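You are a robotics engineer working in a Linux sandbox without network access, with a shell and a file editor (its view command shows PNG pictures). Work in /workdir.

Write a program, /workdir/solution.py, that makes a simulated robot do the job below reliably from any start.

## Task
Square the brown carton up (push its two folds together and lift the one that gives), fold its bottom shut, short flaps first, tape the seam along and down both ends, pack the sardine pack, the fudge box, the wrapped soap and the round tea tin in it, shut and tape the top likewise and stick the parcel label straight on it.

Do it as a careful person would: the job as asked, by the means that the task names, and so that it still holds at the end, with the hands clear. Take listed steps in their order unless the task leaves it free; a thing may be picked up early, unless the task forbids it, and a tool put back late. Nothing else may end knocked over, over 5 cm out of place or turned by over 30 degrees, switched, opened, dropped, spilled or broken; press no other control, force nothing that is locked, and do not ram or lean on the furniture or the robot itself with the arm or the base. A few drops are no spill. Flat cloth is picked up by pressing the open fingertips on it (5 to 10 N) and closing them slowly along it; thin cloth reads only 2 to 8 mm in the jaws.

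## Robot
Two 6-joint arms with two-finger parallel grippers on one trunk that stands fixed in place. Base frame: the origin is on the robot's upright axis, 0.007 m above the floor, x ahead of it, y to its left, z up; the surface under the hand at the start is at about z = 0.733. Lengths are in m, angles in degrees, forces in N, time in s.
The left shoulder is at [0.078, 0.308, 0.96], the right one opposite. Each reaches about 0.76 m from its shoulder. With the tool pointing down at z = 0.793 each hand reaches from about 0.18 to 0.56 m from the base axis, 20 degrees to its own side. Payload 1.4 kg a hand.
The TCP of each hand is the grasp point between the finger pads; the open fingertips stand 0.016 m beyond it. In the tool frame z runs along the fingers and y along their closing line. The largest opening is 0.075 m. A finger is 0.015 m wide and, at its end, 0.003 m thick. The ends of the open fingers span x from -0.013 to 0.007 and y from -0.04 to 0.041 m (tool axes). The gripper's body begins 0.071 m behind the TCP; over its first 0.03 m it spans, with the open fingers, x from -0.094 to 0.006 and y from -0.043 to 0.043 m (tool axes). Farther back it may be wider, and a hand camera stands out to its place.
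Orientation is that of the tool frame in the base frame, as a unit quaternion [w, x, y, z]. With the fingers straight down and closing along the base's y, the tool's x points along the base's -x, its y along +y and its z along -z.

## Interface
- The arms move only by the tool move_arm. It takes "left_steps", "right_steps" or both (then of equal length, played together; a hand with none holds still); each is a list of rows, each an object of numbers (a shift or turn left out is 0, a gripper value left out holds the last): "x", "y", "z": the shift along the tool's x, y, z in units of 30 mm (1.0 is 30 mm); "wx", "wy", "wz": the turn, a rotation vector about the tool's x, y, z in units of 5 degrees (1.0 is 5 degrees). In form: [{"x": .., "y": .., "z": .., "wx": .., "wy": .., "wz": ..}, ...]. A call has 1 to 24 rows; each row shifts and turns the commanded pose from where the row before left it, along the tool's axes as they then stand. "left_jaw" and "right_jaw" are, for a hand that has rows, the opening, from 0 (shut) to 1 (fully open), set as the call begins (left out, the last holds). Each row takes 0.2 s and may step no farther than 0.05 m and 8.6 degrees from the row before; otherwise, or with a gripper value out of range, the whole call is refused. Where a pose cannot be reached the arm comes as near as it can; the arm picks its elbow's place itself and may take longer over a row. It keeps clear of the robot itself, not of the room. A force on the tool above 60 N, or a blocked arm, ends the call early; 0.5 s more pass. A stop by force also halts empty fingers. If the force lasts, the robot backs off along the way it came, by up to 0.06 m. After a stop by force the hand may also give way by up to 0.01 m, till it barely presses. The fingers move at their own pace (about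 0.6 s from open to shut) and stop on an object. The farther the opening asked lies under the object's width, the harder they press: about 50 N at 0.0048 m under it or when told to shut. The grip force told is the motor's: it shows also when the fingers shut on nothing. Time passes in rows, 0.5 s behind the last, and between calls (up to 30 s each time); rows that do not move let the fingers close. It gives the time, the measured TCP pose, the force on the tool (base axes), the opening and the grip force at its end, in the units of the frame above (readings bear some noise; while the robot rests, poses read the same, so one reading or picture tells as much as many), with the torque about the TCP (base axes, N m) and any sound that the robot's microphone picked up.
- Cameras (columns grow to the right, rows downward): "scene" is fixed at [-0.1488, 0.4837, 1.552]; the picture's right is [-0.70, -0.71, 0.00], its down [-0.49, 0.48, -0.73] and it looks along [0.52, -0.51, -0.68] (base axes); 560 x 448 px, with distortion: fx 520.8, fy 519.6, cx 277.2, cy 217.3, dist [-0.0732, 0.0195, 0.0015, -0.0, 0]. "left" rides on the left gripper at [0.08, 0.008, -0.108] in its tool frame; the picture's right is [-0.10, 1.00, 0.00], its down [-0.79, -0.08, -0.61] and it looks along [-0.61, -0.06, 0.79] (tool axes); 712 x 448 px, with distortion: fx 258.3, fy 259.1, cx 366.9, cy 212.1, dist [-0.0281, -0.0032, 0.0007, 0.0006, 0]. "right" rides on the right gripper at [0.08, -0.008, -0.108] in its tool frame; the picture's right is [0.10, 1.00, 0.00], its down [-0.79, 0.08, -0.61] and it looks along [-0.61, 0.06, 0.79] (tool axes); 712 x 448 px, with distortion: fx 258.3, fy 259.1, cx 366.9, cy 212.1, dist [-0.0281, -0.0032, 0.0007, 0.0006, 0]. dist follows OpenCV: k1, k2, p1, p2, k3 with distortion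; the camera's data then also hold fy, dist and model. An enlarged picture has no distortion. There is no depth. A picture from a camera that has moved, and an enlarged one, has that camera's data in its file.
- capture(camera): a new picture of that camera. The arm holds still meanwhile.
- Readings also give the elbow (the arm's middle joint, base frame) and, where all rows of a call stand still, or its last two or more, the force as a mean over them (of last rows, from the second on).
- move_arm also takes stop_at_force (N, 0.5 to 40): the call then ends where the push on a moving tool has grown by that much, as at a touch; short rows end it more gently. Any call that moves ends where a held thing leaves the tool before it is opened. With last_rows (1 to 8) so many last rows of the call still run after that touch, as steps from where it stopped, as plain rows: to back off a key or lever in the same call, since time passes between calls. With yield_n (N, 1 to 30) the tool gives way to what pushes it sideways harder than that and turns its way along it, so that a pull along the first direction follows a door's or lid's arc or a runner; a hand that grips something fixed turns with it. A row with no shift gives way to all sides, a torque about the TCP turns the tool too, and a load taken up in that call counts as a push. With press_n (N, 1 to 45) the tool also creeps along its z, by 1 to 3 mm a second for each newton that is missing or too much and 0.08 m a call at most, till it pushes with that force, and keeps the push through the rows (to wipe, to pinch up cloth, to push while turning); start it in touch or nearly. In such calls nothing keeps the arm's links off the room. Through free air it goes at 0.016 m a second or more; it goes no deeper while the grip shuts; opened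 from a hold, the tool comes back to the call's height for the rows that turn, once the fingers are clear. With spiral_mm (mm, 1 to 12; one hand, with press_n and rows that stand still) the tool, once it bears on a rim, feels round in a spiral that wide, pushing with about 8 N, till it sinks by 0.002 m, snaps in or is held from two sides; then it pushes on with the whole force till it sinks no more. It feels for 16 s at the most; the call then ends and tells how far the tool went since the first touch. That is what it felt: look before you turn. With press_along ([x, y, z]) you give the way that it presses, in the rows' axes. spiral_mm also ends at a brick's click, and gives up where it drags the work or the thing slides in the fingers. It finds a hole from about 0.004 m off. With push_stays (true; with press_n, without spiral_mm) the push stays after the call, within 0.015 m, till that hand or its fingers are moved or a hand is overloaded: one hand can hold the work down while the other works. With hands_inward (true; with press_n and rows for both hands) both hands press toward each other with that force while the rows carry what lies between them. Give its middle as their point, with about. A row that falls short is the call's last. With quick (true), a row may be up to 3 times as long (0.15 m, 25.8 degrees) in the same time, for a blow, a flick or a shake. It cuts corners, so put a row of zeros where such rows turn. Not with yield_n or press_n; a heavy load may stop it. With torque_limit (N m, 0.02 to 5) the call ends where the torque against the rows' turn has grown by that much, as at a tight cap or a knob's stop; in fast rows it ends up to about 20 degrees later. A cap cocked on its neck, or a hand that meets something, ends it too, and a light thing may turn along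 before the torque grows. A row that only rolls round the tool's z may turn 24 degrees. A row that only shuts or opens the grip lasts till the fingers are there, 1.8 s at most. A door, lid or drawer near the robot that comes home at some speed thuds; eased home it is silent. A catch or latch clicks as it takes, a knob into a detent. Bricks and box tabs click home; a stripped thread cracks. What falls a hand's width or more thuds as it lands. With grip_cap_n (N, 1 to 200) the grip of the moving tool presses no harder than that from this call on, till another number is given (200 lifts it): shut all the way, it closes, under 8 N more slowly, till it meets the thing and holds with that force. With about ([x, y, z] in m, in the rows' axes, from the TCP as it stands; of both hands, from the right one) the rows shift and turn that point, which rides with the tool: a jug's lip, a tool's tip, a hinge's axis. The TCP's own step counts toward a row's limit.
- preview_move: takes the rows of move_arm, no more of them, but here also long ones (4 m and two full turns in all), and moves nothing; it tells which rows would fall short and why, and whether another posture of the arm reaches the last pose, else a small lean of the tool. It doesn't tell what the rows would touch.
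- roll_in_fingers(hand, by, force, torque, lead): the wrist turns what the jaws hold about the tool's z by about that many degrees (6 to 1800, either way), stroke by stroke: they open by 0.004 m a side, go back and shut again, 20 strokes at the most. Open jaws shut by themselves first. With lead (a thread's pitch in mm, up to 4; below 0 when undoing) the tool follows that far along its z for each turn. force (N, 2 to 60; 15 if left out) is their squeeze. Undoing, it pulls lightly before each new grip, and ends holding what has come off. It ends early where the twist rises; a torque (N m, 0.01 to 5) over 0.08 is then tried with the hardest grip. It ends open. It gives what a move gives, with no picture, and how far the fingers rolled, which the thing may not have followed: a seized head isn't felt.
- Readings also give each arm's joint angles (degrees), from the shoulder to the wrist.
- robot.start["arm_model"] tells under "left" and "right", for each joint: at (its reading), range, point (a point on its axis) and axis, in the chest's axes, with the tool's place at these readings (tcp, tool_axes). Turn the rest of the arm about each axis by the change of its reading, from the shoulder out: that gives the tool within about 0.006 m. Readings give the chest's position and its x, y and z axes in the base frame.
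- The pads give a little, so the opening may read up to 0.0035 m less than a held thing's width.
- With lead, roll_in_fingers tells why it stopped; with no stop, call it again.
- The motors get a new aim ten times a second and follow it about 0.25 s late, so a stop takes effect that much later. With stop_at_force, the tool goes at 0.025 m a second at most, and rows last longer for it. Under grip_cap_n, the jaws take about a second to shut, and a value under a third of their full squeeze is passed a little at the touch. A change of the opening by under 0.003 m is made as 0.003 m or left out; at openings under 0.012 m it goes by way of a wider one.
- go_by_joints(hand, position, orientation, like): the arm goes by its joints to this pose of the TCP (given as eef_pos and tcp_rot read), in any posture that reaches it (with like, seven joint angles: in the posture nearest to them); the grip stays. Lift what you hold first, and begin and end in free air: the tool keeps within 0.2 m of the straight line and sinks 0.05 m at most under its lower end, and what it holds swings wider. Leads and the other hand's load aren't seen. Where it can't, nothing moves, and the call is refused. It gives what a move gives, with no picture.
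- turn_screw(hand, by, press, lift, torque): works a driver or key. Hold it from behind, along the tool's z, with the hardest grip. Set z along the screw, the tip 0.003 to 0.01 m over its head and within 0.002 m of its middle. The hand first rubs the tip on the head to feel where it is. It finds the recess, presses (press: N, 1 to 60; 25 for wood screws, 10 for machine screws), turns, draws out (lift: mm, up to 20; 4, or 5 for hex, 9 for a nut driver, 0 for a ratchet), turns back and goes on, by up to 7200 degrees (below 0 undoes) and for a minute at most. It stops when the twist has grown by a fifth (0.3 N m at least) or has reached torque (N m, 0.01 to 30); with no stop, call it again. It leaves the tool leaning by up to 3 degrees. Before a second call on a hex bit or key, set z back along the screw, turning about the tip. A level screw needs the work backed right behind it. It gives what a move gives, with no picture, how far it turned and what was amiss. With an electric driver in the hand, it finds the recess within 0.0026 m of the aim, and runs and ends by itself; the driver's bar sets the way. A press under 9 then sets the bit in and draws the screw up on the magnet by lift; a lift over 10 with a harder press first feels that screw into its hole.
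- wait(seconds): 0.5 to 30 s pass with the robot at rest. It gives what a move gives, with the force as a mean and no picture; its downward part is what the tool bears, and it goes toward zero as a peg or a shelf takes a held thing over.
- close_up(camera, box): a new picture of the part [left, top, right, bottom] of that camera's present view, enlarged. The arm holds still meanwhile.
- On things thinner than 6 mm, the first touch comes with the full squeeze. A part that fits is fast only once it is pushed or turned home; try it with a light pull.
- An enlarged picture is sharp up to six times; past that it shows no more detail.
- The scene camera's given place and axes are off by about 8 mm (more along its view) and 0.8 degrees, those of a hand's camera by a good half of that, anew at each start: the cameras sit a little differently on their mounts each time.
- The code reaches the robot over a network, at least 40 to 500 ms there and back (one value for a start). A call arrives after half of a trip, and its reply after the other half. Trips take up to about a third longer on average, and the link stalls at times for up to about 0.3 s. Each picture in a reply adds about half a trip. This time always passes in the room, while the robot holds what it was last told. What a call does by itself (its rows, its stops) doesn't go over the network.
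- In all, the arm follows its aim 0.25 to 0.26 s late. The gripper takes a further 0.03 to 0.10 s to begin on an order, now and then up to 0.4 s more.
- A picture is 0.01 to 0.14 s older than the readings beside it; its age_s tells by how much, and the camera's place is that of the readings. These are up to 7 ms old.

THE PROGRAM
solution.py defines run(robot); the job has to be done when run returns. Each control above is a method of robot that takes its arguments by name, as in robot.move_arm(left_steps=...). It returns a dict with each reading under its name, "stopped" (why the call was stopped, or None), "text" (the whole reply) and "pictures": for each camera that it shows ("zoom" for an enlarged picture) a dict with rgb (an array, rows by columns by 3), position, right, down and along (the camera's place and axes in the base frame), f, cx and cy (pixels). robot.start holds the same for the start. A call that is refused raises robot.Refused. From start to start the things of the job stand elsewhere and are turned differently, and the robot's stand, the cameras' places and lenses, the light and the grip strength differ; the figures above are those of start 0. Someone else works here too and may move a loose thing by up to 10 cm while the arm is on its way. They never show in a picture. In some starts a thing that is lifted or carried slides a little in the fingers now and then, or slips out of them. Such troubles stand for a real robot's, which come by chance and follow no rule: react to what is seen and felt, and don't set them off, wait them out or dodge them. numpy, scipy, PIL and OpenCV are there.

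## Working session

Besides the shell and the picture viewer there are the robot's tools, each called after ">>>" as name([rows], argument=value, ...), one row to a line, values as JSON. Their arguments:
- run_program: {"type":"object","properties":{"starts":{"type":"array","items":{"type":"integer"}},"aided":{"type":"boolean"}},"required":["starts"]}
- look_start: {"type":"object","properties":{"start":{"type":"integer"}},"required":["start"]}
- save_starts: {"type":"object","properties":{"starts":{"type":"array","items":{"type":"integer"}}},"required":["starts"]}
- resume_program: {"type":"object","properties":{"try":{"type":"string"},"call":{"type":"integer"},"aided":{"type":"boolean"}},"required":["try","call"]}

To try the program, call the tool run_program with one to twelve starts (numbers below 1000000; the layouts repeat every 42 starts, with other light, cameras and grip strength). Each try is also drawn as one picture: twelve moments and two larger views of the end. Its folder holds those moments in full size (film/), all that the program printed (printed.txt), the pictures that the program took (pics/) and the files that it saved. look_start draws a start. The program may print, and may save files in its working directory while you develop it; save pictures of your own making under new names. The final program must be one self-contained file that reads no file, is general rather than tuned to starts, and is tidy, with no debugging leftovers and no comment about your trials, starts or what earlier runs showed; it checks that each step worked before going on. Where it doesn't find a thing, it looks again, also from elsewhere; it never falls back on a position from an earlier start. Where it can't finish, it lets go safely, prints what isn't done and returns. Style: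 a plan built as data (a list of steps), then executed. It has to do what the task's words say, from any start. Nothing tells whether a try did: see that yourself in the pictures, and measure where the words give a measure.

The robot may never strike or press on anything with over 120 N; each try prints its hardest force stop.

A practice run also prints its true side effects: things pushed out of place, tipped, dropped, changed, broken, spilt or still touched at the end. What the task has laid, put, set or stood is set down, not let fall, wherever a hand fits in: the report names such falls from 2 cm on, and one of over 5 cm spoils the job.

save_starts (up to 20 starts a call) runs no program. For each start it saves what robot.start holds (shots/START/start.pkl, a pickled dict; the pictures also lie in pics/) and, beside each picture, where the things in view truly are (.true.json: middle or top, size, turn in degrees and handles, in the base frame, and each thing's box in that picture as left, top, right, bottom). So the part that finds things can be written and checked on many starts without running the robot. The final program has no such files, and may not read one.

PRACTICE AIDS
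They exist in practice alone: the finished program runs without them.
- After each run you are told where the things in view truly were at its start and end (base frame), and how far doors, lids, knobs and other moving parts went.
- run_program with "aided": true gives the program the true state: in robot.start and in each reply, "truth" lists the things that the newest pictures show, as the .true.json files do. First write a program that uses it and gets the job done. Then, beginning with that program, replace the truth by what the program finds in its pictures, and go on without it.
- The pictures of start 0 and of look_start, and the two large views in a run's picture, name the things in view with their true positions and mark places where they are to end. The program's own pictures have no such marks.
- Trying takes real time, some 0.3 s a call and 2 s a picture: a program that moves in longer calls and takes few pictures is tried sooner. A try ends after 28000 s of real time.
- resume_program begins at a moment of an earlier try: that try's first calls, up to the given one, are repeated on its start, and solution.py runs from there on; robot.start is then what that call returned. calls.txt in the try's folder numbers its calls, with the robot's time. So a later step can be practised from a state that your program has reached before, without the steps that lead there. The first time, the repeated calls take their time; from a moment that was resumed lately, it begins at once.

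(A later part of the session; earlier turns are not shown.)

```bash
cd /workdir && cat p/former.py
```

```text
from mover import *

# ---------------------------------------------------------------- forming the carton

# The corners of the shut fingers' tip, and the ways in which the fingers' edges run from them.
TIP_CORNERS, FINGER_EDGES = grid((0.0075, -0.0075), (-0.003, 0.003), [0]), grid((0, -1), (-0.29, 0.29), [-1])
PINCH, LOOSE, ASTRIDE, CARTON_WEIGHT = 0.05, 0.018, 0.046, 1.4

# The corner's angle in the flat carton and when the newly opened one is let go, and how far it springs back from where it was bent.
FLAT, SPRUNG, SPRING = 2, 60, 44.5

# Where both arms reach all round the flat carton: x, y and the heading of its length.
OPENING_SPOT = np.array([0.43, -0.24, 80])

# The same for the standing carton, whose best heading depends on the work.
WORK_SPOT, FOLDING, TAPING = np.array([0.41, -0.2]), 116, 128


def sheared(carton, corner, share=0.5):
    """The carton with another corner angle; it stays in place this share of the way from its front wall to its back wall."""
    other = bent(carton, {"corner": corner})
    shift = carton_plates(carton)["back"].pose[:3, 3] - carton_plates(other)["back"].pose[:3, 3]
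    return other._replace(pose=pose(share * shift) @ other.pose)


def tipped(carton):
    """The lying carton, with its bottom end raised."""
    edge = apply(carton.pose, [0, -(WIDTH + CARD) / 2, HEIGHT / 2 + FLAP])
    return carton._replace(pose=pose(edge, rot(carton.pose[:3, 0], 25)) @ pose(-edge) @ carton.pose)


def astride(corner):
    """The opening of jaws astride a fold with this angle."""
    return ASTRIDE * np.interp(corner, (55, 90, 105), (0.62, 1, 1.2))


def slant(turns, outward):
    """By how many degrees the shut fingers' foremost edge leans outward from upright."""
    edges = turns @ FINGER_EDGES.T
    return np.degrees(np.arctan2(outward @ edges, Z @ edges)).min(-1)


def tip_on(point, turns, *normals):
    """Tool poses whose shut fingertips touch, at the point, the faces with these normals."""
    return tip_at(point + sum((np.abs(n @ turns) @ [0.008, 0.003, 0])[..., None] * n for n in normals), turns)


class Former(Mover):
    """Opens the flat carton, stands it up and squares it."""

    def fold_push(self, side, carton, angles, other=None, but=()):
        """The way of a hand's shut tips at its fold, from above the table through these corner angles.

        Only a push on the very crease opens the carton, so the tips are so turned that, stood on the table, their foremost corner is level with it."""
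        G = ground(carton.pose, self.table)
        out = SIGN[side] * G[:3, 0]
        creases = [[-0.12, 0, CARD] - rot(Y, a) @ X * (0.17 if a < 80 else 0.145) if side == "right" else [0.12, 0, CARD] for a in (FLAT, *angles)]
        skew, tilt, roll = grid(range(-70, 71, 10), range(20, 57, 4), range(0, 360, 15)).T
        turns = rot(Z, heading(-out) + skew) @ rot(Y, 180 - tilt) @ rot(Z, roll)
        ends = TIP_CORNERS @ np.swapaxes(turns, 1, 2)
        behind, heights = (v - v.min(1, keepdims=True) for v in (ends @ out, ends[..., 2]))
        miss = np.where(behind < 0.001, np.abs(heights - creases[0][2]), 0).max(1)
        prefer = (miss / 0.001) ** 2 + (skew / 60) ** 2 + ((tilt - 38) / 20) ** 2 + np.maximum(0, 1 - slant(turns, out) / 8) ** 2
        n, along = grid(np.flatnonzero(prefer < 2.5), (0, -0.018, 0.018, -0.033, 0.033)).T
        turns, ends, behind, prefer = (v[n.astype(int)] for v in (turns, ends, behind, prefer))
        poses = [tip_at(apply(G, crease + along[:, None] * Y) - ends[np.arange(len(n)), behind.argmin(1)], turns) for crease in creases[1:]]
        poses = [pose(0.02 * out + 0.04 * Z) @ poses[0], pose(0.008 * out) @ poses[0]] + poses
        stages = [Stage(P, 0, self.solids("carton", *but), moved(pose(-0.012 * out), shape("carton", bent(carton, {"corner": a}))), other=other)
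                  for P, a in zip(poses, [angles[0], angles[0], *angles])]
        Q = self.arms[side].inverse(poses[2])[0]
        stages.append(Stage(pose(0.02 * Z) @ self.arms[side].forward(Q + self.give(side, Q, -30 * out)), 0, ()))
        return self.choose(side, stages, prefer + (along / 0.04) ** 2)

    def fold_pushes(self, carton, angles, but=()):
        left = self.fold_push("left", carton, angles, None, but)
        return [left, self.fold_push("right", carton, angles, self.arms["left"].inverse(left.poses[2])[0], but)]

    def straddle(self, carton, angles, other=None, but=()):
        """The way of the right hand onto the raised fold and through these corner angles, with a fingertip on each wall beside it."""
        G, stages = ground(carton.pose, self.table), []
        apart = ANY_TURN[:, :, 1] * np.sign(ANY_TURN[:, 2, 1:2])
        inward, up = (ASTRIDE * apart @ G[:3, ::2]).T
        upper = np.outer(inward, X) + 0.008 * np.abs(ANY_TURN[:, :, 0] @ G[:3, :3]) * [-1, 0, 1]
        for a in angles:
            plates = carton_plates(bent(carton, {"corner": a}))
            top = apply(inv(G), corners([plates["back"]]))
            poses = tip_at(apply(G, [top[:, 0].min(), 0, top[:, 2].max()] + upper) - astride(a) / 2 * apart, ANY_TURN)
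            stages.append(Stage(poses, astride(a), self.solids("carton", *but), moved(G @ pose([0.008, 0, -0.004]) @ inv(G), plates.values()), other=other))
        stages.insert(0, stages[0]._replace(poses=pose(0.025 * Z - 0.035 * G[:3, 0]) @ stages[0].poses, opening=ASTRIDE))
        return self.choose("right", stages, (np.maximum(0, 0.032 - upper[:, 0]) / 0.008) ** 2 + (np.maximum(0, 0.028 - up) / 0.008) ** 2)

    def feel_table(self, choices):
        """Ease the tips onto the table under their second poses. Gives their poses, raised or lowered so that those just touch it."""
        goals = {c.side: tip_on(np.r_[apply(c.poses[1], TIP)[:2], self.table], c.poses[1][:3, :3], Z) for c in choices}
        self.creep({side: pose(0.012 * Z) @ goal for side, goal in goals.items()}, tries=1, speed=0.07)
        self.move(goals, GENTLY, push={side: -4 * Z for side in goals})
        log("   table felt", [(mm(self.lag(side)), self.effort(side).round()) for side in goals])  #D
        if min(self.lag(side)[2] for side in goals) < -0.009:
            raise Failed("a fingertip met something above the table")
        return {c.side: pose((self.point(c.side)[2] + 0.001 - apply(c.poses[1], TIP)[2]) * Z) @ c.poses for c in choices}

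    def opening_cost(self, carton):
        """How hard the flat carton is to open and take where it lies, were the goods out of the way."""
        left, right = self.fold_pushes(carton, (FLAT, 25, 60, 88), GOODS)
        holding = self.straddle(carton, (25, 60, 100), but=GOODS)
        tube, others = bent(carton, {"corner": 94}), [self.arms["right"].inverse(holding.poses[-1])[0]] * 2
        return max(left.cost, right.cost, holding.cost, self.pinch_for("left", ("back", "bottom"), [tube, tipped(tube)], others, (0, -12, -24)).cost)

    def nudge_plan(self, carton, trouble):
        """The push on an edge that brings the flat carton nearest to where it is easily opened, if any does."""
        G, slab = ground(carton.pose, self.table) @ pose(-0.085 * X), np.array([0.206, 0.1355, 0.004])
        edge, along, aside, length = grid((0, 90, 180, 270), np.linspace(-0.88, 0.88, 7), (-11, 0, 11), (0.03, 0.06, 0.095)).T
        normals = rot(Z, edge) @ X
        points, ways = (normals + along[:, None] * np.cross(Z, normals)) * slab * [1, 1, 0], -rot(Z, edge + aside) @ X
        lever = np.cross(points, ways)[:, 2]
        twist = np.c_[ways, np.outer(lever / 0.12 ** 2, Z)] * (length / (1 + (lever / 0.12) ** 2))[:, None]
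        places = [G @ nudge(share * twist) for share in (0, 0.25, 0.5, 0.75, 1)]
        fixed, hands = self.solids("carton", *GOODS), [Solid(pose([0.245 * s, 0, 0.045]), (0.03, 0.02, 0.02)) for s in (1, -1)]

        def badness(P):
            yaw = np.degrees(np.arctan2(P[:, 1, 0], P[:, 0, 0]))
            return (((np.c_[P[:, :2, 3], yaw] - OPENING_SPOT) / [0.07, 0.12, 16]) ** 2).sum(1) + self.crowding(P, hands, fixed, 0.03, 9) / 5

        def squeeze(P):
            return self.crowding(P, [Solid(pose(0.01 * Z), slab)], self.solids("carton"), 0.015, 0.06)

        loss = badness(places[-1]) - badness(G[None]) + np.maximum(0, np.max([squeeze(P) for P in places[2::2]], 0) - squeeze(G[None])) + 3 * length

        def plan(n):
            out, choices = G[:3, :3] @ normals[n], []
            poses = [tip_on(apply(P[n], points[n] + 0.002 * Z), ANY_TURN, out, Z) for P in places]
            poses = [pose(0.014 * out + 0.045 * Z) @ poses[0], pose(0.012 * out) @ poses[0]] + poses
            for side in SIDES:
                J = self.arms[side].jacobian(self.arms[side].inverse(poses[4])[0], TIP)
                sinking = (J[:, 2] * (-out @ J) / STIFFNESS).sum(1) / (J[:, 2] ** 2 / STIFFNESS).sum(1)
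                prefer = np.maximum(0, sinking) ** 2 + np.minimum(0, slant(ANY_TURN, out) / 25) ** 2 + 2 + 2 * ANY_TURN[:, 2, 2]
                choices.append(self.choose(side, [Stage(P, 0, self.solids("carton")) for P in poses], prefer))
            choice = cheapest(choices)
            after = carton._replace(pose=places[-1][n] @ inv(G) @ carton.pose)
            return (choice.cost + min(self.opening_cost(after), 6)) / 3 if choice.cost < FAIR else 99, (choice, out, after)

        cost, made = cheapest_of(loss, plan, 60)
        log("   nudge", badness(G[None]), cost, made[0].side, made[0].cost, mm(made[2].pose[:2, 3]), heading(made[2].pose[:3, 0]))  #D
        return made if cost < min(trouble, 6) / 3 + 0.5 * (trouble > FAIR) else None

    def lay_handy(self, attempt):
        """Push the flat carton by its edges to where both hands can get at it, and move the goods that are in the way."""
        if abs(self.carton.pose[2, 2]) > 0.7:
            return
        standing = resting(bent(self.carton, {"corner": 90})._replace(pose=self.carton.pose @ turn(X, 90)), self.table)
        places, cost = self.work_spots([standing], but=GOODS)
        work = Solid(places[cost.argmin()] @ standing.pose, (LENGTH / 2 + 0.065, WIDTH / 2 + 0.04, 0.3))
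        self.make_room(work, Solid(ground(self.carton.pose, self.table) @ pose(-0.085 * X), (0.3, 0.1, 0.3)))
        for pushes in range(9 * (angle(self.carton, "corner") < 14)):
            trouble = self.opening_cost(self.watch())
            log("   opening cost", trouble)  #D
            plan = pushes < 8 and trouble > (1.8 if pushes else 2.5) and self.nudge_plan(self.carton, trouble)
            if not plan:
                break
            choice, out, after = plan
            self.make_way(choice)
            self.come_to([choice])
            way = self.feel_table([choice])[choice.side]
            for goal in way[1:]:
                self.creep({choice.side: goal}, 0.002, 2, 5, {choice.side: [out, np.cross(Z, out)]}, speed=0.05)
                log("     push", mm(self.point(choice.side)[2] - self.table), mm(self.lag(choice.side)), self.effort(choice.side).round())  #D
                if np.linalg.norm(self.effort(choice.side)) > 9:
                    break
            self.move({choice.side: pose(0.01 * out + 0.05 * Z) @ self.hand(choice.side)})
            self.things["carton"] = after
            self.step_back(choice.side)
        G, hand = ground(self.carton.pose, self.table), np.vstack(hand_parts(0))
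        low = carry(inv(G) @ self.fold_push("left", self.carton, (FLAT, 88), but=GOODS).poses[1], hand)
        low = low[low[:, 2] - hand[:, 3] < 0.06]
        if self.fold_push("left", self.carton, (FLAT, 88)).cost > 2:
            self.make_room(Solid(G @ pose((low.min(0) + low.max(0)) / 2), np.ptp(low, axis=0) / 2 + [0.04, 0.04, 0.3]), work)

    def push_folds(self, goals, span, force, corner, speed=0.07, rest=0, **options):
        """Move the hands on, while the right one pushes along its wall and the left one holds against that."""
        along = force * (math.cos(math.radians(corner)) * span - math.sin(math.radians(corner)) * Z)
        self.move(goals, speed, rest, push={"left": -max(along @ span, 0) * span - min(2, 0.4 * force) * Z, "right": along}, **options)
        self.things["carton"] = bent(self.carton, {"corner": corner})

    def leave_fold(self, span):
        """Draw the left tip out from under its fold."""
        self.move({"left": pose([0.012 * span + 0.001 * Z, 0.028 * span + 0.006 * Z, 0.028 * span + 0.05 * Z]) @ self.hand("left")}, 0.05)

    def seat_tips(self, choices):
        """Stand the right tip on the table, and push the carton up to it with the left one. Gives the hands' ways from there, and the way between them."""
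        ways = self.feel_table(choices)
        span = unit((self.point("left") - self.point("right")) * [1, 1, 0])
        ways["right"] = pose((self.point("right") - apply(ways["right"][2], TIP)) * [1, 1, 0]) @ ways["right"]
        self.move({"right": ways["right"][2]}, GENTLY, 2, push={"right": -3 * Z})
        stop = ((apply(ways["right"][2], TIP) - apply(choices[1].poses[2], TIP)) @ span - 0.006) * span
        self.move({"left": pose(0.012 * Z) @ ways["left"][1]}, 0.06)
        self.creep({"left": pose(0.0015 * Z) @ ways["left"][1]}, 0.0015, speed=0.04)
        self.creep({"left": pose(stop + 0.001 * Z) @ ways["left"][2]}, 0.002, 3, 3, {"left": np.cross(Z, span)}, speed=GENTLY)
        ways["left"] = pose((self.point("left") - apply(ways["left"][2], TIP)) * [1, 1, 0]) @ ways["left"]
        self.move({"left": ways["left"][2]}, GENTLY, 2, push={"left": -3 * Z - 2 * span})
        return ways, span

    def break_open(self, carton, attempt):
        """Push the carton's folds together, lift the right one till the creases yield, and let it sink back as far as it will."""
        angles = (FLAT, 12, 25, 40, 60, 75, 88, 100)
        choices = self.fold_pushes(carton, angles)
        log("   folds", why(*choices))  #D
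        self.come_to(choices, most=2 * FAIR)
        self.check_still(carton, 0.006)
        ways, span = self.seat_tips(choices)

        def goals(n):
            return {side: way[n] for side, way in ways.items()}

        most = 17 + 3 * attempt
        forces = np.interp(angles, (FLAT, 12, 25, 40, 75, 90), (0.7 * most, most, 15, 10, 5, 1.5))
        self.push_folds(goals(2), span, 0.3 * most, 20, GENTLY, 3)
        for n, force in enumerate(forces, 2):
            corner = angles[n - 2]
            self.push_folds(goals(n), span, force, corner, 0.07 if n > 2 else GENTLY, 3 * (n == 2))
            apart = np.linalg.norm(self.point("left") - self.point("right")) + 0.0007 * np.linalg.norm(self.effort("right")) - 0.008
            peek("truth", (n, force, mm(apart), [(mm(apply(inv(ground(carton.pose, self.table)), self.point(k))), self.effort(k).round()) for k in SIDES]))  #D
            if apart > 0.406 if corner > 35 else apart < abs(0.24 + 0.17 * np.exp(1j * math.radians(corner))) - 0.014:
                break
        else:
            self.wait(8)
        self.push_folds(goals(n), span, 1.5, corner, rest=2)
        away = pose([0.03 * Z - 0.02 * span, 0.09 * Z - 0.03 * span]) @ ways["right"][2]
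        self.move({"right": np.r_[pose(-0.02 * Z) @ ways["right"][n:3:-1], away]}, 0.07)
        self.leave_fold(span)
        self.step_back("right")
        if angle(self.watch(*[bent(carton, {"corner": a}) for a in (25, 42, 4)]), "corner") < 14:
            raise Failed("the carton did not open")

    def raise_walls(self, carton):
        """Lift the fold that has given till the walls stand upright. The right hand stays on it, and holds the carton down."""
        corner = angle(carton, "corner")
        angles = [corner] + [a for a in (40, 58, 75, 90) if a > corner + 5] + [103, 95]
        left = self.fold_push("left", carton, (corner, 95))
        right = self.straddle(carton, angles, self.arms["left"].inverse(left.poses[2])[0])
        log("   astride", why(left, right))  #D
        self.come_to([left, right], (0, ASTRIDE), 2 * FAIR)
        self.check_still(carton, 0.008)
        span, anchor = ground(carton.pose, 0)[:3, 0], pose(0.001 * Z) @ self.feel_table([left])["left"][2]
        self.creep({"left": anchor, "right": right.poses[1]}, 0.004, 2, 3, {"left": [X, Y]}, speed=0.04)
        for corner, goal in zip(angles, right.poses[1:]):
            self.push_folds({"left": anchor, "right": goal}, span, 2.5 + 1.5 * (corner == 95), min(corner, 85), jaws={"right": astride(corner)})
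            self.shoot("scene") if corner > 70 else None  #D
            peek("truth", (corner, [(mm(self.lag(k)), self.effort(k).round()) for k in SIDES])) if corner > 70 else None  #D
            if corner > 100:
                self.wait(5)
        self.leave_fold(span)

    def pinch_for(self, side, hinge, cartons, others=(), skews=(0,), slip_out=False):
        """The best way for a hand to pinch a flap and take the carton through these states.

        It may come in askew to the flap, and it may leave by slipping out backwards, with the jaws just loose."""
        lean, flip, off, skew = grid(range(-70, 71, 10), (0, 180), np.linspace(-1, 1, 7), skews).T
        plates = [carton_plates(carton) for carton in cartons]
        flaps = [P.pop(hinge) for P in plates]
        at, turns = np.outer(off * (flaps[0].half[0] - (0.02 if slip_out else 0.035)), X) + (FLAP / 2 - 0.018) * Z, rot(Y, 180 + lean) @ rot(Z, flip)
        entry, held, out = pose(at, rot(X, skew) @ turns), pose(at, turns), pose(0.055 * Z - 0.015 * turns[:, :, 2])
        solids, rests = self.solids("carton"), [list(P.values()) for P in plates]
        stages = [Stage(flaps[0].pose @ out @ entry, PINCH, solids + rests[0] + flaps[:1]), Stage(flaps[0].pose @ entry, PINCH, solids, rests[0])]
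        stages += [Stage(flap.pose @ held, CARD, solids, rest) for flap, rest in zip(flaps[1:], rests[1:])]
        leaving = (held @ pose(-0.075 * Z), LOOSE) if slip_out else (out @ held, PINCH)
        stages.append(Stage(flaps[-1].pose @ leaving[0], leaving[1], solids + rests[-1] + flaps[-1:] * slip_out))
        stages[:len(others)] = [stage._replace(other=q) for stage, q in zip(stages, others)]
        return self.choose(side, stages, 0.5 * off ** 2 + (lean / 80) ** 2 + (skew / 30) ** 2)

    def work_spots(self, cartons, yaw=FOLDING, step=0.02, yaws=None, but=()):
        """Moves for the standing carton in these states, and what each costs for lack of room and of reach. The first leaves it in place."""
        B = sheared(cartons[0], 90).pose
        steps = np.r_[[[*(B[:2, 3] - WORK_SPOT), heading(B[:3, 0])]], grid(*[np.arange(-4, 5) * step] * 2, yaws or yaw + np.arange(-3, 4) * 200 * step)]
        places = pose(np.c_[WORK_SPOT + steps[:, :2], np.zeros(len(steps))], rot(Z, wrap(steps[:, 2] - steps[0, 2], 180))) @ pose(-B[:3, 3] * [1, 1, 0])
        unhandy = ((steps[:, :2] / 0.045) ** 2).sum(1) + np.minimum((wrap(steps[:, 2] - yaw, 180) / 6) ** 2, 4)
        return places, np.max([self.crowding(places, shape("carton", c), self.solids("carton", *but), 0.045, 0.03) for c in cartons], 0) + unhandy * min(1, 0.02 / step) ** 2

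    def pinch(self, carton, choices):
        self.come_to(choices, (PINCH, PINCH))
        self.check_still(carton)
        self.creep({c.side: c.poses[1] for c in choices}, 0.004, 2, 5)
        for c in choices:
            if not 0.0012 < self.grip(c.side, 0) < 0.0065:
                raise Failed("the jaws missed the flap")

    def take_through(self, cartons, choices, numbers):
        """Take the pinched carton through those of its states."""
        for n in numbers:
            self.things["carton"], landing = cartons[n], n == len(cartons) - 1
            for c in choices:
                middle = apply(inv(c.poses[n + 1]), sheared(cartons[n], 90).pose[:3, 3]) if len(choices) == 1 else TIP
                self.load[c.side] = Load(weight=0 if landing else CARTON_WEIGHT / len(choices), middle=middle)
            self.move({c.side: c.poses[n + 1] for c in choices}, 0.035 if landing else 0.1)
            self.shoot("scene")  #D
            peek("truth", (mm(cartons[n].pose[:3, 3] - self.table * Z), cartons[n].form[0], [(mm(self.opening(c.side)), mm(self.lag(c.side))) for c in choices]))  #D
            if min(self.opening(c.side) for c in choices) < 0.001:
                raise Failed("the flap slipped out of the jaws")

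    def let_go(self, choices):
        for c in choices:
            self.grip(c.side, PINCH)
        self.move({c.side: c.poses[-1] for c in choices})
        self.step_back(*[c.side for c in choices])

    def open_up(self, attempt):
        """Open the flat carton. While the right hand holds it so, the left one takes a bottom flap and stands it on its top flaps."""
        if abs(self.watch().pose[2, 2]) > 0.7:
            return
        if angle(self.carton, "corner") < 14:
            self.break_open(self.carton, attempt)
        self.raise_walls(self.carton)
        self.step_back("left")
        carton = self.watch(*[bent(self.carton, {"corner": a}) for a in (94, 60, 30)], free=["left"])
        if not 70 < angle(carton, "corner") < 115:
            raise Failed("the walls did not stay upright")
        B = carton.pose
        standing = resting(carton._replace(pose=B @ turn(X, 90)), self.table)
        places, cost = self.work_spots([sheared(standing, SPRUNG, 1)], FOLDING, 0.04, range(58, 150, 15))

        def plan(n):
            way = [resting(carton._replace(pose=P), self.table + 0.05) for P in blend(tipped(carton).pose, places[n] @ standing.pose, np.array([0.3, 0.65, 1]))]
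            way = [sheared(c, a, 1) for c, a in zip(way, (70, 65, SPRUNG))]
            cartons = [carton, sheared(tipped(carton), 76, 1), *way, resting(way[-1], self.table)]
            choice = self.pinch_for("left", ("back", "bottom"), cartons, [self.joints("right")] * 2, (0, -12, -24))
            return choice.cost + sum(self.crowding(pose()[None], shape("carton", c), self.solids("carton"), 0.02, 1)[0] for c in way[:2]), (cartons, [choice])

        cost, (cartons, choices) = cheapest_of(cost + np.random.default_rng(attempt).uniform(0, 0.7, len(cost)), plan, 60)
        log("   stand", cost, why(*choices), mm(cartons[-1].pose[:2, 3]), heading(cartons[-1].pose[:3, 0]))  #D
        self.pinch(carton, choices)
        self.ease("right")
        self.move({"right": pose(0.04 * Z - 0.04 * B[:3, 0]) @ self.hand("right")}, jaws={"right": ASTRIDE + 0.012})
        self.lookout("right", cartons[-1].pose[:3, 3], 0.48, 0.34)
        self.take_through(cartons, choices, range(1, 6))
        self.let_go(choices)
        self.watch(*[sheared(self.carton, a, 1) for a in (SPRUNG, 50, 85)])

    def shear_to(self, corner, carton, holds):
        """Work the hands, which hold walls of the carton in this state, till it shows that corner. Gives the corner that it shows."""
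        aim, planned = angle(carton, "corner"), carton_plates(carton)
        for left in range(4)[::-1]:
            seen = angle(self.watch(carton, free=()), "corner")
            if abs(seen - corner) < 1 or not left:
                return seen
            aim += np.clip(corner - seen, -6, 6)
            wanted = carton_plates(sheared(carton, aim))
            self.move({side: wanted[wall].pose @ inv(planned[wall].pose) @ hand for side, wall, hand in holds}, GENTLY)

    def square(self, attempt):
        """With a flap in each hand, lean the walls the other way till the creases yield, and set the carton down square."""
        carton = self.watch()
        way = np.sign(90 - angle(carton, "corner"))
        states = [sheared(carton, a) for a in (90, 90 + way * (SPRING + 2), 90)]
        places, cost = self.work_spots(states[:2])
        if abs(angle(carton, "corner") - 90) < 2 and cost[0] < cost.min() + 1.5:
            return

        def plan(n):
            cartons = [carton, carton] + [c._replace(pose=places[n] @ c.pose) for c in states + states[:1]]
            cartons[1:-1], found = [resting(c, self.table + 0.015) for c in cartons[1:-1]], []
            for first in LONG:
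                left = self.pinch_for("left", (first, "bottom"), cartons)
                for second in sorted(set(WALLS) - {first}) if left.cost < DOABLE else ["left"]:
                    right = self.pinch_for("right", (second, "bottom"), cartons, self.arms["left"].inverse(left.poses)[0])
                    found.append((left.cost + right.cost + 1.5 * (second in SHORT), (cartons, (first, second), [left, right])))
            return cheapest(found)

        cost, (cartons, walls, choices) = cheapest_of(cost + np.random.default_rng(attempt).uniform(0, 0.5, len(cost)), plan, 4)
        log("   true", walls, why(*choices), mm(cartons[-1].pose[:2, 3]), heading(cartons[-1].pose[:3, 0]))  #D
        self.pinch(carton, choices)
        self.take_through(cartons, choices, (1, 2, 3))
        self.shear_to(90 + way * SPRING, cartons[3], [(c.side, wall, c.poses[4]) for c, wall in zip(choices, walls)])
        self.wait(15)
        self.take_through(cartons, choices, (4, 5))
        self.shear_to(90, cartons[5], [(c.side, wall, c.poses[6]) for c, wall in zip(choices, walls)])
        self.let_go(choices)
        if abs(angle(self.watch(), "corner") - 90.5) > 2.5 + 0.7 * attempt:
            raise Failed("the carton did not stay square")
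```

```bash
cd /workdir && cat p/rig.py p/planner.py
```

```text
from models import *

# ---------------------------------------------------------------- driving the robot

CAMERAS = SIDES + ("scene",)
OPEN, GENTLY = 0.075, 0.025

# The whole trim holds that of each arm, and then the scene camera's nudge.
ARM_SPREAD = np.repeat([0.009, 0.04, 0.0045, 0.007, 0.0025, 0.007], 3)
TRIM_SPREAD = np.r_[ARM_SPREAD, ARM_SPREAD, 0.008, 0.008, 0.014, [0.014] * 3]
TRIM_OF = {"left": slice(0, 18), "right": slice(18, 36), "scene": slice(36, 42)}

# What a hand carries, in the tool frame: balls that cover it, its weight and where that acts, and the point that it works with;
# then its name, the thing itself, and the tool's pose in its level frame.
Load = namedtuple("Load", "balls weight middle point name thing grip", defaults=(np.zeros((0, 4)), 0.0, TIP, TIP, None, None, None))
Shot = namedtuple("Shot", "camera picture joints openings")


class Failed(Exception):
    """Something did not go as it should; the step may be tried again."""


def trimmed_eye(shot, trim):
    own = trim[..., TRIM_OF[shot.camera]]
    if shot.camera == "scene":
        return pose(shot.picture["position"], axes(shot.picture["along"], shot.picture["right"])) @ nudge(own)
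    arm = Arm(shot.camera, own)
    return arm.forward(shot.joints[shot.camera] + arm.offsets) @ arm.mount


def trim_effect(shot, trim):
    """How each value of the trim nudges the shot's camera."""
    return offset(trimmed_eye(shot, trim), trimmed_eye(shot, trim + 1e-4 * np.eye(len(trim)))).T / 1e-4


class Rig:
    """The robot with true poses in and out: it makes up for joint offsets, friction and softness."""

    def __init__(self, robot):
        self.robot, self.reply, self.sounds = robot, robot.start, ""
        self.scene = robot.start["pictures"]["scene"]
        self.set_trim(0 * TRIM_SPREAD, np.diag(TRIM_SPREAD ** 2))
        self.greys = {camera: [] for camera in CAMERAS}
        self.load = {side: Load() for side in SIDES}
        self.friction = {side: FRICTION for side in SIDES}
        self.sent, self.aim, self.drag, self.bias, self.push = {}, {}, {}, {}, {}
        self.restart(*SIDES)

    def set_trim(self, trim, doubt):
        self.trim, self.trim_doubt = trim, doubt
        self.arms = {side: Arm(side, trim[TRIM_OF[side]]) for side in SIDES}

    def restart(self, *sides):
        """Take the measured poses as the commanded ones, as the robot does after a stop."""
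        for side in sides:
            self.sent[side], self.aim[side] = self.reading(side), self.joints(side)
            self.drag[side], self.bias[side], self.push[side] = np.zeros(6), np.zeros(6), np.zeros(3)

    def regain(self, side):
        """Command a hand to where it is, since its command isn't known after a row that fell short."""
        here = self.reply
        self.restart(side)
        self.call("go_by_joints", hand=side, position=here[side + "_eef_pos"], orientation=here[side + "_tcp_rot"], like=here[side + "_joint angles"])

    def call(self, control, **arguments):
        try:
            reply = getattr(self.robot, control)(**arguments)
        except self.robot.Refused as refusal:
            raise Failed(f"{control} was refused: {refusal}") from refusal
        peek("call", self, control, reply)  #D
        if "left_eef_pos" in reply:
            self.reply = reply
        self.sounds += " ".join(line for line in reply["text"].split("\n") if "heard" in line)
        return reply

    def reading(self, side):
        return pose(self.reply[side + "_eef_pos"], Rotation.from_quat(np.roll(self.reply[side + "_tcp_rot"], -1)).as_matrix())

    def joints(self, side):
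        return AS_READ[side].inverse(self.reading(side))[0] + self.arms[side].offsets

    def hand(self, side):
        return self.arms[side].forward(self.joints(side))

    def point(self, side):
        """Where the fingertips, or the working point of what they hold, are."""
        return apply(self.hand(side), self.load[side].point)

    def lag(self, side):
        """From the working point to where it should be."""
        return apply(self.arms[side].forward(self.aim[side]), self.load[side].point) - self.point(side)

    def opening(self, side):
        return self.reply[side + "_grip_width"]

    def is_empty(self, side):
        """Whether the jaws stand open, with nothing that they are meant to hold."""
        return self.opening(side) > 0.015 and not self.load[side].name

    def give(self, side, q, force):
        """How far the joints yield under the hand's load and this push."""
        load = self.load[side]
        torque = np.einsum("...ij,...i", self.arms[side].jacobian(q, load.point), force) + load.weight * self.arms[side].jacobian(q, load.middle)[..., 2, :]
        return torque / STIFFNESS

    def rubbing(self, side, q):
        """How far friction holds the joints back, going the way they last went."""
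        return self.drag[side] * self.friction[side] * [1, 1 + 0.8 * max(math.sin(q[1]), -0.3), 1, 1, 1, 1]

    def effort(self, side):
        """The force that the working point exerts, as the joints' yielding shows it."""
        q = self.joints(side)
        strain = AS_READ[side].inverse(self.sent[side])[0] + self.arms[side].offsets - q - self.give(side, q, np.zeros(3)) - self.rubbing(side, q)
        return np.linalg.lstsq(self.arms[side].jacobian(q, self.load[side].point).T / (STIFFNESS * FRICTION)[:, None], strain / FRICTION, rcond=None)[0]

    def leads(self, side, path, forces):
        """By how much the command must run ahead of each joint vector, against friction and softness."""
        at, drags = self.joints(side), []
        for q in path + 0.2 * (self.give(side, path, forces) - self.give(side, path, self.push[side])):
            moving = 1 - np.exp(-((q - at) / 0.004) ** 2)
            self.drag[side] = self.drag[side] + moving * (np.sign(q - at) - self.drag[side])
            at = at + moving * (q - at)
            drags.append(self.rubbing(side, q))
        return np.array(drags) + self.bias[side] - self.arms[side].offsets + self.give(side, path, forces)

    def learn_friction(self, side):
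        """After a move through free air: joints that fell short have more friction than was thought."""
        short = np.clip((self.aim[side] - self.joints(side)) * self.drag[side] ** 3, -0.015, 0.015)
        self.friction[side] = np.clip(self.friction[side] + 0.2 * short, 0.3 * FRICTION, 2.5 * FRICTION)

    def play(self, paths, push=None, jaws=None, **options):
        """Take the arms through joint vectors, one a row, while their pushes change to the given ones."""
        commands = {}
        for side, path in paths.items():
            forces = np.linspace(self.push[side], (push or {}).get(side, np.zeros(3)), len(path) + 1)[1:]
            wanted = admissible(side, path + self.leads(side, path, forces), max(self.opening(side), (jaws or {}).get(side, 0)))
            commands[side] = np.vstack([AS_READ[side].inverse(self.sent[side])[0], wanted])
            self.aim[side], self.push[side] = path[-1], forces[-1]
        steps = [gap(P[:-1], P[1:]) for side, Q in commands.items() for P in [AS_READ[side].forward(Q)]]
        parts = np.max([np.maximum(far / 0.046, turned / 8) for far, turned in steps], 0).astype(int) + 1
        poses = {side: AS_READ[side].forward(np.concatenate([np.linspace(a, b, n + 1)[1:] for a, b, n in zip(Q, Q[1:], parts)]))
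                 for side, Q in commands.items()}
        options.update({side + "_jaw": float(np.clip(width / OPEN, 0, 1)) for side, width in (jaws or {}).items()})
        for first in range(0, parts.sum(), 24):
            for side, P in poses.items():
                P = np.array([self.sent[side], *P[first:first + 24]])
                rows = offset(P[:-1], P[1:]) / np.repeat([0.03, math.radians(5)], 3)
                options[side + "_steps"] = [dict(zip(("x", "y", "z", "wx", "wy", "wz"), row)) for row in rows.tolist()]
            reply = self.call("move_arm", **options)
            self.sent.update({side: P[first:first + 24][-1] for side, P in poses.items()})
            log("     strain", {k: (mm(gap(self.sent[k], self.reading(k))[0]), round(gap(self.sent[k], self.reading(k))[1])) for k in poses}, parts.sum()) if max(gap(self.sent[k], self.reading(k))[0] for k in poses) > 0.1 else None  #D
            if any(f"{side} hand): the held thing left" in (reply["stopped"] or "") and self.is_empty(side) for side in SIDES):
                done = sum(np.linalg.norm(path - self.joints(side), axis=1) for side, path in paths.items()).argmin()
                self.sent = {side: self.reading(side) for side in SIDES}
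                return self.play({side: paths.get(side, np.array([self.aim[side]] * len(parts)))[done:] for side in SIDES}, self.push)
            if reply["stopped"]:
                self.restart(*SIDES)
                raise Failed(reply["stopped"])
            if "out of reach" in reply["text"]:
                self.restart(*paths)
                for side in paths:
                    self.regain(side)
                raise Failed("a pose was out of reach")
        for side in paths:
            if np.linalg.norm(self.lag(side)) > 0.055:
                log("   lag", mm(self.lag(side)), self.effort(side).round())  #D
                raise Failed(f"the {side} hand was held up")

    def move(self, goals, speed=0.12, rest=0, **options):
        """Move hands in straight lines to a pose each, or through equally many."""
        ways = {side: np.array([self.arms[side].forward(self.aim[side]), *np.reshape(goal, (-1, 4, 4))]) for side, goal in goals.items()}
        steps = [gap(P[:-1], P[1:]) for P in ways.values()]
        parts = np.max([np.maximum(far, turned / 250) / (0.2 * speed) for far, turned in steps], 0).astype(int) + 1
        paths = {}
        for side, P in ways.items():
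            poses = np.concatenate([blend(A, B, np.linspace(0, 1, n + 1)[1:]) for A, B, n in zip(P, P[1:], parts)] + [P[-1:]] * rest)
            paths[side], margin = self.arms[side].inverse(poses)
            if margin.min() < -8:
                raise Failed(f"the {side} arm cannot go that way")
        self.play(paths, **options)

    def creep(self, goals, within=0.003, tries=3, most=12.0, loose=None, **options):
        """Move, then make up for what the hands lack, but not along the loose ways or beyond a force. True if they got there."""
        for left in range(tries)[::-1]:
            self.move(goals, **options)
            goals, lacks = {side: self.arms[side].forward(self.aim[side]) for side in goals}, {}
            for side, goal in goals.items():
                ways = np.reshape((loose or {}).get(side, []), (-1, 3))
                goal = pose(-ways.T @ ways @ self.lag(side)) @ goal
                far, turned = gap(goal @ pose(self.load[side].point), self.hand(side) @ pose(self.load[side].point))
                if max(far, 0.0012 * turned) > within:
                    lacks[side] = np.clip(self.arms[side].inverse(goal)[0] - self.joints(side), -0.15, 0.15)
            if not lacks:
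                return True
            for side, lack in lacks.items() if left else ():
                strain = np.linalg.norm(self.effort(side) - self.push[side]) / most
                kept = np.median([0 * lack, self.bias[side], self.bias[side] + lack], 0)
                self.bias[side] = np.where(lack * self.drag[side] > 0, self.bias[side] + lack, kept) / max(1, strain)
        return False

    def ease(self, *sides, **push):
        """Let hands stay where they are, with no strain left in the arms but the pushes given."""
        self.bias.update({side: np.zeros(6) for side in sides})
        self.play({side: np.array([self.joints(side)] * 3) for side in sides}, push)

    def lift_off(self, side):
        """Take fingertips off what they press on: backwards, as they may have dug in, and up."""
        self.ease(side)
        self.move({side: pose(np.outer([0.004, 0.03], Z)) @ self.hand(side) @ pose(-0.02 * Z)}, 0.05)

    def grip(self, side, width, force=200):
        """Set the jaws and give the opening that they come to. Opening leaves the cap on their force as it is."""
        cap = {} if width else {"grip_cap_n": force}
        for _ in range(1 if force > 50 else 8):
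            before = self.opening(side)
            self.play({side: np.array([self.aim[side]] * (4 if force > 50 else 10))}, self.push, {side: width}, **cap)
            if abs(self.opening(side) - before) < 0.001:
                break
        return self.opening(side)

    def wait(self, seconds):
        self.call("wait", seconds=seconds)

    def snapshot(self, camera, picture):
        return Shot(camera, picture, {side: self.joints(side) - self.arms[side].offsets for side in SIDES}, {side: self.opening(side) for side in SIDES})

    def shoot(self, camera, around=None):
        """A new picture; the scene camera's is enlarged to the points given."""
        if around is not None and camera == "scene":
            size = np.array(self.scene["rgb"].shape[1::-1])
            local = apply(inv(trimmed_eye(self.snapshot(camera, self.scene), self.trim)), around)
            pixels = local[:, :2] / local[:, 2:] * self.scene["f"] + [self.scene["cx"], self.scene["cy"]]
            half = size * np.clip((0.5 * np.ptp(pixels, axis=0) + 25) / size, 0.1, 0.5).max()
            middle = np.clip((pixels.min(0) + pixels.max(0)) / 2, half, size - half)
            box = np.r_[middle - half, middle + half].astype(int).tolist()
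            return self.snapshot(camera, self.call("close_up", camera=camera, box=box)["pictures"]["zoom"])
        return self.snapshot(camera, self.call("capture", camera=camera)["pictures"][camera])

    def view(self, shot):
        effect, camera = trim_effect(shot, self.trim), shot.camera
        play = np.repeat([0.0004, 0.0004] if camera == "scene" else np.multiply([0.0015, 0.005], 1 + np.linalg.norm(self.push[camera]) / 3), 3)
        lumps = [lump for side in SIDES for lump in self.arms[side].lumps(shot.joints[side] + self.arms[side].offsets, shot.openings[side], side == camera)]
        return View(shot.picture, trimmed_eye(shot, self.trim), np.linalg.cholesky(effect @ self.trim_doubt @ effect.T + np.diag(play ** 2)),
                    lumps, np.median(self.greys[camera], 0) if self.greys[camera] else None)
from rig import *

# ---------------------------------------------------------------- planning moves

# One moment of a move: a pose for each candidate, the jaws' opening, the solids to keep off,
# those that the fingertips may touch, balls that cover what is held, and the other arm's joints.
Stage = namedtuple("Stage", "poses opening solids touched held other", defaults=((), np.zeros((0, 4)), None))
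Choice = namedtuple("Choice", "cost side poses index")


def tool_turns():
    """An even spread of tool orientations, from level to straight down."""
    n = np.arange(160) + 0.5
    z = 0.05 - 1.05 * n / len(n)
    ways = np.c_[np.sqrt(1 - z * z) * np.cos(2.39996 * n), np.sqrt(1 - z * z) * np.sin(2.39996 * n), z]
    return (axes(ways, X)[:, None] @ rot(Z, np.arange(0, 360, 20))).reshape(-1, 3, 3)


ANY_TURN = tool_turns()


def tip_at(point, R):
    """Tool poses that put the fingertips at the point."""
    return pose(point - R @ TIP, R)


def balls_round(solids, frame):
    """Balls that roughly cover solids, in the given frame."""
    balls = []
    for solid in moved(inv(frame), solids):
        r = max(min(solid.half), 0.008)
        inside = np.maximum(np.array(solid.half) - r, 0) * (1 if solid.sides == 4 else 0.8)
        centres = grid(*[np.linspace(-h, h, int(2 * h / (r + 0.025)) + 2) if h > 0.005 else [0] for h in inside])
        balls.append(np.c_[apply(solid.pose, centres), np.full(len(centres), r)])
    return np.concatenate(balls)


def viewpoints(side, target, distances, elevations):
    """Tool poses whose camera sees the target just beyond the fingertips."""
    far, around, down, roll = grid(distances, range(0, 360, 15), elevations, range(0, 360, 20)).T
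    looking = rot(Z, around) @ rot(Y, down + 90)
    return pose(target - far[:, None] * looking[:, :, 2], looking @ rot(Z, roll) @ rot(X, -18)) @ inv(MOUNT[side])


def stacked(stages):
    return np.array(np.broadcast_arrays(*[np.reshape(stage.poses, (-1, 4, 4)) for stage in stages]))


def cheapest(choices):
    return min(choices, key=lambda choice: choice[0])


class Planner(Rig):
    """Knows where the things are, and finds postures and ways that keep off them."""

    def __init__(self, robot):
        super().__init__(robot)
        self.table, self.things = 0.74, {}

    def solids(self, *but):
        return [solid for name, thing in self.things.items() if name not in but for solid in shape(name, thing)]

    def cramp(self, side, Q, stage, room=None):
        """How much each ball of the arm lacks of its clearance at each joint vector: 0 for nothing, 1 at a touch."""
        hand = np.vstack(hand_parts(stage.opening) + [stage.held])
        centres, radii = self.arms[side].balls(Q, hand)
        behind = np.ones(len(radii))
        behind[:len(hand)] = np.r_[TIP[2] - hand[:len(hand) - len(stage.held), 2], np.full(len(stage.held), 0.009)]
        want = np.clip(0.3 * behind, 0.004, 0.022) if room is None else np.full(len(radii), room)
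        firm = (behind > 0.01) | (room is not None)
        lack = np.maximum(1 - (centres[..., 2] - radii - self.table - 1.5 * (room or 0)) / want, 0) * firm
        lack = np.maximum(lack, 1.2 - off_trunk(side, Q - self.arms[side].offsets, hand) / 0.024)
        flat = centres.reshape(-1, len(radii), 3)
        middles = flat.mean(0)
        sweep = np.linalg.norm(flat - middles, axis=2).max(0) + radii + want
        for solids, counted in ((stage.solids, True), (stage.touched, firm)):
            for solid in solids:
                near = np.flatnonzero((distance(middles, solid) < sweep) & counted)
                if len(near):
                    lack[..., near] = np.maximum(lack[..., near], 1 - (distance(centres[..., near, :], solid) - radii[near]) / want[near])
        big = np.flatnonzero((radii > 0.0075) | (behind < 0.005))
        own = big[big < len(hand)]
        upper = carry(self.arms[side].frames(Q)[1], np.outer([0, 0.06, 0.12, 0.18], [0, 0, 1, 0]))
        for others, size in ((upper, 0.045), (SHOULDER[side] + POLE, 0.062)):
            apart = np.linalg.norm(centres[..., own, None, :] - others[..., None, :, :], axis=-1).min(-1) - radii[own] - size
            lack[..., own] = np.maximum(lack[..., own], 1.5 - apart / 0.03)
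        if stage.other is not None:
            other = OTHER[side]
            others, sizes = self.arms[other].balls(stage.other, np.vstack(hand_parts(self.opening(other)) + [self.load[other].balls]))
            mine, others = centres[..., big, :], np.vstack([others, SHOULDER[other] + POLE])
            radii, sizes = (r + 0.008 * (r > 0.033) for r in (radii[big], np.r_[sizes, [0.056] * len(POLE)]))
            apart = np.sqrt(np.maximum((mine ** 2).sum(-1)[..., None] + (others ** 2).sum(-1) - 2 * mine @ others.T, 0))
            lack[..., big] = np.maximum(lack[..., big], 1 - ((apart - sizes).min(-1) - radii) / (0.03 + min(room or 0, 0.03)))
        return lack

    def rate(self, side, stages, prefer=0.0, stay=0.01, slack=np.inf):
        """What each candidate costs in reach and clearance; those that cannot come within slack of the best get no cost."""
        Q, margin = self.arms[side].inverse(stacked(stages))
        margin = np.minimum(margin, 84 - np.degrees(np.abs(Q[..., 4]))).min(0)
        cost = prefer + 2 * np.maximum(0, 1 - margin / 20) ** 2 + (12 - margin) * (margin < 2) + stay * ((Q[0] - self.aim[side]) ** 2).sum(-1)
        cost = cost + 10 * (np.abs(np.diff(Q, axis=0)) > 2.2).any((0, 2))
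        order, total = np.argsort(cost), np.full(len(cost), np.inf)
        for first in range(0, min(len(order), 1500), 150):
            batch = order[first:first + 150]
            if first and cost[batch[0]] > min(total.min() + slack, cost.min() + 10):
                break
            lack = np.array([self.cramp(side, q[batch], stage).max(-1) for q, stage in zip(Q, stages)])
            total[batch] = cost[batch] + 4 * lack.max(0) ** 2
            if total[batch].min() == total.min():  #D
                n = total[batch].argmin()  #D
                self.why = (side, round(total.min(), 2), "margin", round(margin[batch[n]]), "lack", lack[:, n].round(1), "q", np.degrees(Q[0, batch[n]]).round())  #D
        return total

    def choose(self, side, stages, prefer=0.0, stay=0.01):
        """The candidate that is best within reach and clear of things at all stages."""
        total = self.rate(side, stages, prefer, stay, -0.2)
        WHYS[total.min()] = self.why  #D
        return Choice(total.min(), side, stacked(stages)[:, total.argmin()], total.argmin())

    def route(self, side, goal, stage):
        """Joint vectors, a row apart, along a smooth way to the goal that keeps off everything."""
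        start, chance = self.aim[side], np.random.default_rng(int(10 * self.reply["time"]))

        def ways(bows, count):
            u = (0.5 - 0.5 * np.cos(np.linspace(0, math.pi, count)))[:, None]
            return start + u * (goal - start) + np.hstack([9 * u * (1 - u) ** 3, 16 * (u - u * u) ** 2, 9 * u ** 3 * (1 - u)]) @ bows

        ends = self.cramp(side, np.array([start, goal]), stage, 0.03)
        ends = np.maximum(ends, np.minimum(0.3, ends.max(1, keepdims=True)))
        places = self.arms[side].forward(np.array([start, goal]))[:, :3, 3]

        def costs(bows):
            Q = ways(bows, 26)[:, 1:-1]
            away = np.linalg.norm(self.arms[side].forward(Q)[..., None, :3, 3] - places, axis=-1)
            lack = np.maximum(self.cramp(side, Q, stage, 0.03) - (ends * np.clip(1.1 - away[..., None] / 0.15, 0, 1)).max(-2), 0).max(-1)
            low = np.minimum(np.maximum(self.arms[side].limits()[0] + 0.1, [-3, -1.3, -1.2, -3, -1.3, -3]), np.minimum(start, goal))
            high = np.maximum(np.minimum(self.arms[side].limits()[1] - 0.1, [3, 3, 3, 3, 1.3, 3]), np.maximum(start, goal))
            beyond = np.maximum(0, np.maximum(low - Q, Q - high)).sum((1, 2))
            length = np.linalg.norm(np.diff(Q, axis=1) * [1, 1, 1, 0.5, 0.5, 0.3], axis=2).sum(1)
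            return 5 * (lack ** 2).sum(1) + 20 * beyond, length, lack.max(1)

        raised = np.array([[0, -0.3, 0, 0.3, 0, 0], [0, 0, -0.3, 0.3, 0, 0], [0, -0.3, -0.1, 0, 0, 0], [0, -0.3, 0.15, 0, 0, 0]])
        bows = np.concatenate([np.zeros((1, 3, 6))] + [raised[:, None] * np.array(shares)[:, None] * size for size in (0.4, 1, 1.8)
                                                       for shares in ((1, 0, 0), (0, 0, 1), (0.8, 0, 0.8))])
        for width in (0.3, 0.2, 0.4, 0.15, 0.3, 0.1, 0.15, 0.07, 0.05, 0.03):
            harm, length, worst = costs(bows)
            order = np.argsort(harm + length)
            best = bows[order[0]]
            if harm[order[0]] < 0.1:
                break
            noise = chance.normal(size=(50, 3, 6)) * width * chance.uniform(0.1, 1, (50, 3, 1))
            bows = np.concatenate([bows[order[:5]], bows[order[np.arange(50) % 5]] * chance.uniform(0.8, 1.1, (50, 1, 1)) + noise])
        if harm[order[0]] > 0.3:  #D
            log("   route", side, "harm", harm[order[0]], "worst", worst[order[0]], "ends", ends, "length", length[order[0]])  #D
        if worst[order[0]] > 0.9:
            raise Failed(f"the {side} arm has no free way")
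        Q = ways(best, 100)
        far, turned = gap(self.arms[side].forward(Q[:-1]), self.arms[side].forward(Q[1:]))
        rows = np.r_[0, np.cumsum(np.max([far / 0.04, turned / 7, np.abs(np.diff(Q, axis=0)).max(1) / 0.17], 0))]
        at = np.linspace(0, rows[-1], int(rows[-1]) + 2)[1:]
        return np.transpose([np.interp(np.r_[at[:-1], rows[-1] - min(0.3, 0.3 * rows[-1]), rows[-1]], rows, column) for column in Q.T])

    def go(self, side, goal, opening=None, but=()):
        """Take a hand through free air to a pose."""
        widest = max(self.opening(side), opening or 0)
        stage = Stage(goal, widest, self.solids(*but), (), self.load[side].balls, self.joints(OTHER[side]))
        self.bias[side] = np.zeros(6)
        self.play({side: self.route(side, self.arms[side].inverse(goal)[0], stage)}, jaws=None if opening is None else {side: opening})
        if not self.load[side].weight:
            self.learn_friction(side)

    def drawn_back(self, side, start, up):
        """A pose this much higher that the hand can go straight to."""
        steps = np.c_[grid((-0.06, -0.03, 0, 0.03, 0.06), (-0.06, -0.03, 0, 0.03, 0.06)), np.full(25, up)]
        stages = [Stage(pose(share * steps) @ start, self.opening(side), (), self.solids(), self.load[side].balls, self.joints(OTHER[side]))
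                  for share in (0.3, 0.6, 1)]
        return self.choose(side, stages, 5 * np.hypot(*steps[:, :2].T)).poses[-1]

    def lookout(self, side, target, far=0.42, aside=0.3):
        """Take a hand out of the other's way, to where its camera sees the target."""
        poses = viewpoints(side, target, far * np.array([0.7, 0.85, 1, 1.15, 1.3]), (35, 45, 55, 65, 75))
        eyes = (poses @ MOUNT[side])[:, :3, 3] - target
        prefer = (30 * (np.linalg.norm(eyes, axis=1) - far) ** 2 + 4 * (unit(eyes)[:, 2] - 0.75) ** 2
                  + 60 * np.maximum(0, aside - SIGN[side] * (poses[:, 1, 3] - target[1])) ** 2
                  + 200 * np.maximum(0, self.table + 0.24 - poses[:, 2, 3]) ** 2 + 200 * np.maximum(0, 0.15 - poses[:, 0, 3]) ** 2)
        Q, margin = self.arms[side].inverse(poses)
        fair = margin > min(0, margin.max() - 5)
        poses, prefer = poses[fair], prefer[fair]
        parts = self.arms[side].balls(Q[fair], hand_parts(0)[3])[0] - target
        prefer += np.maximum(0, 1 - np.linalg.norm(np.cross(parts, unit(self.scene["position"] - target)), axis=2) / 0.2).mean(1) * 3
        stage = Stage(poses, OPEN, self.solids(), (), self.load[side].balls, self.joints(OTHER[side]))
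        self.go(side, self.choose(side, [stage], prefer, 0.03).poses[0])
```

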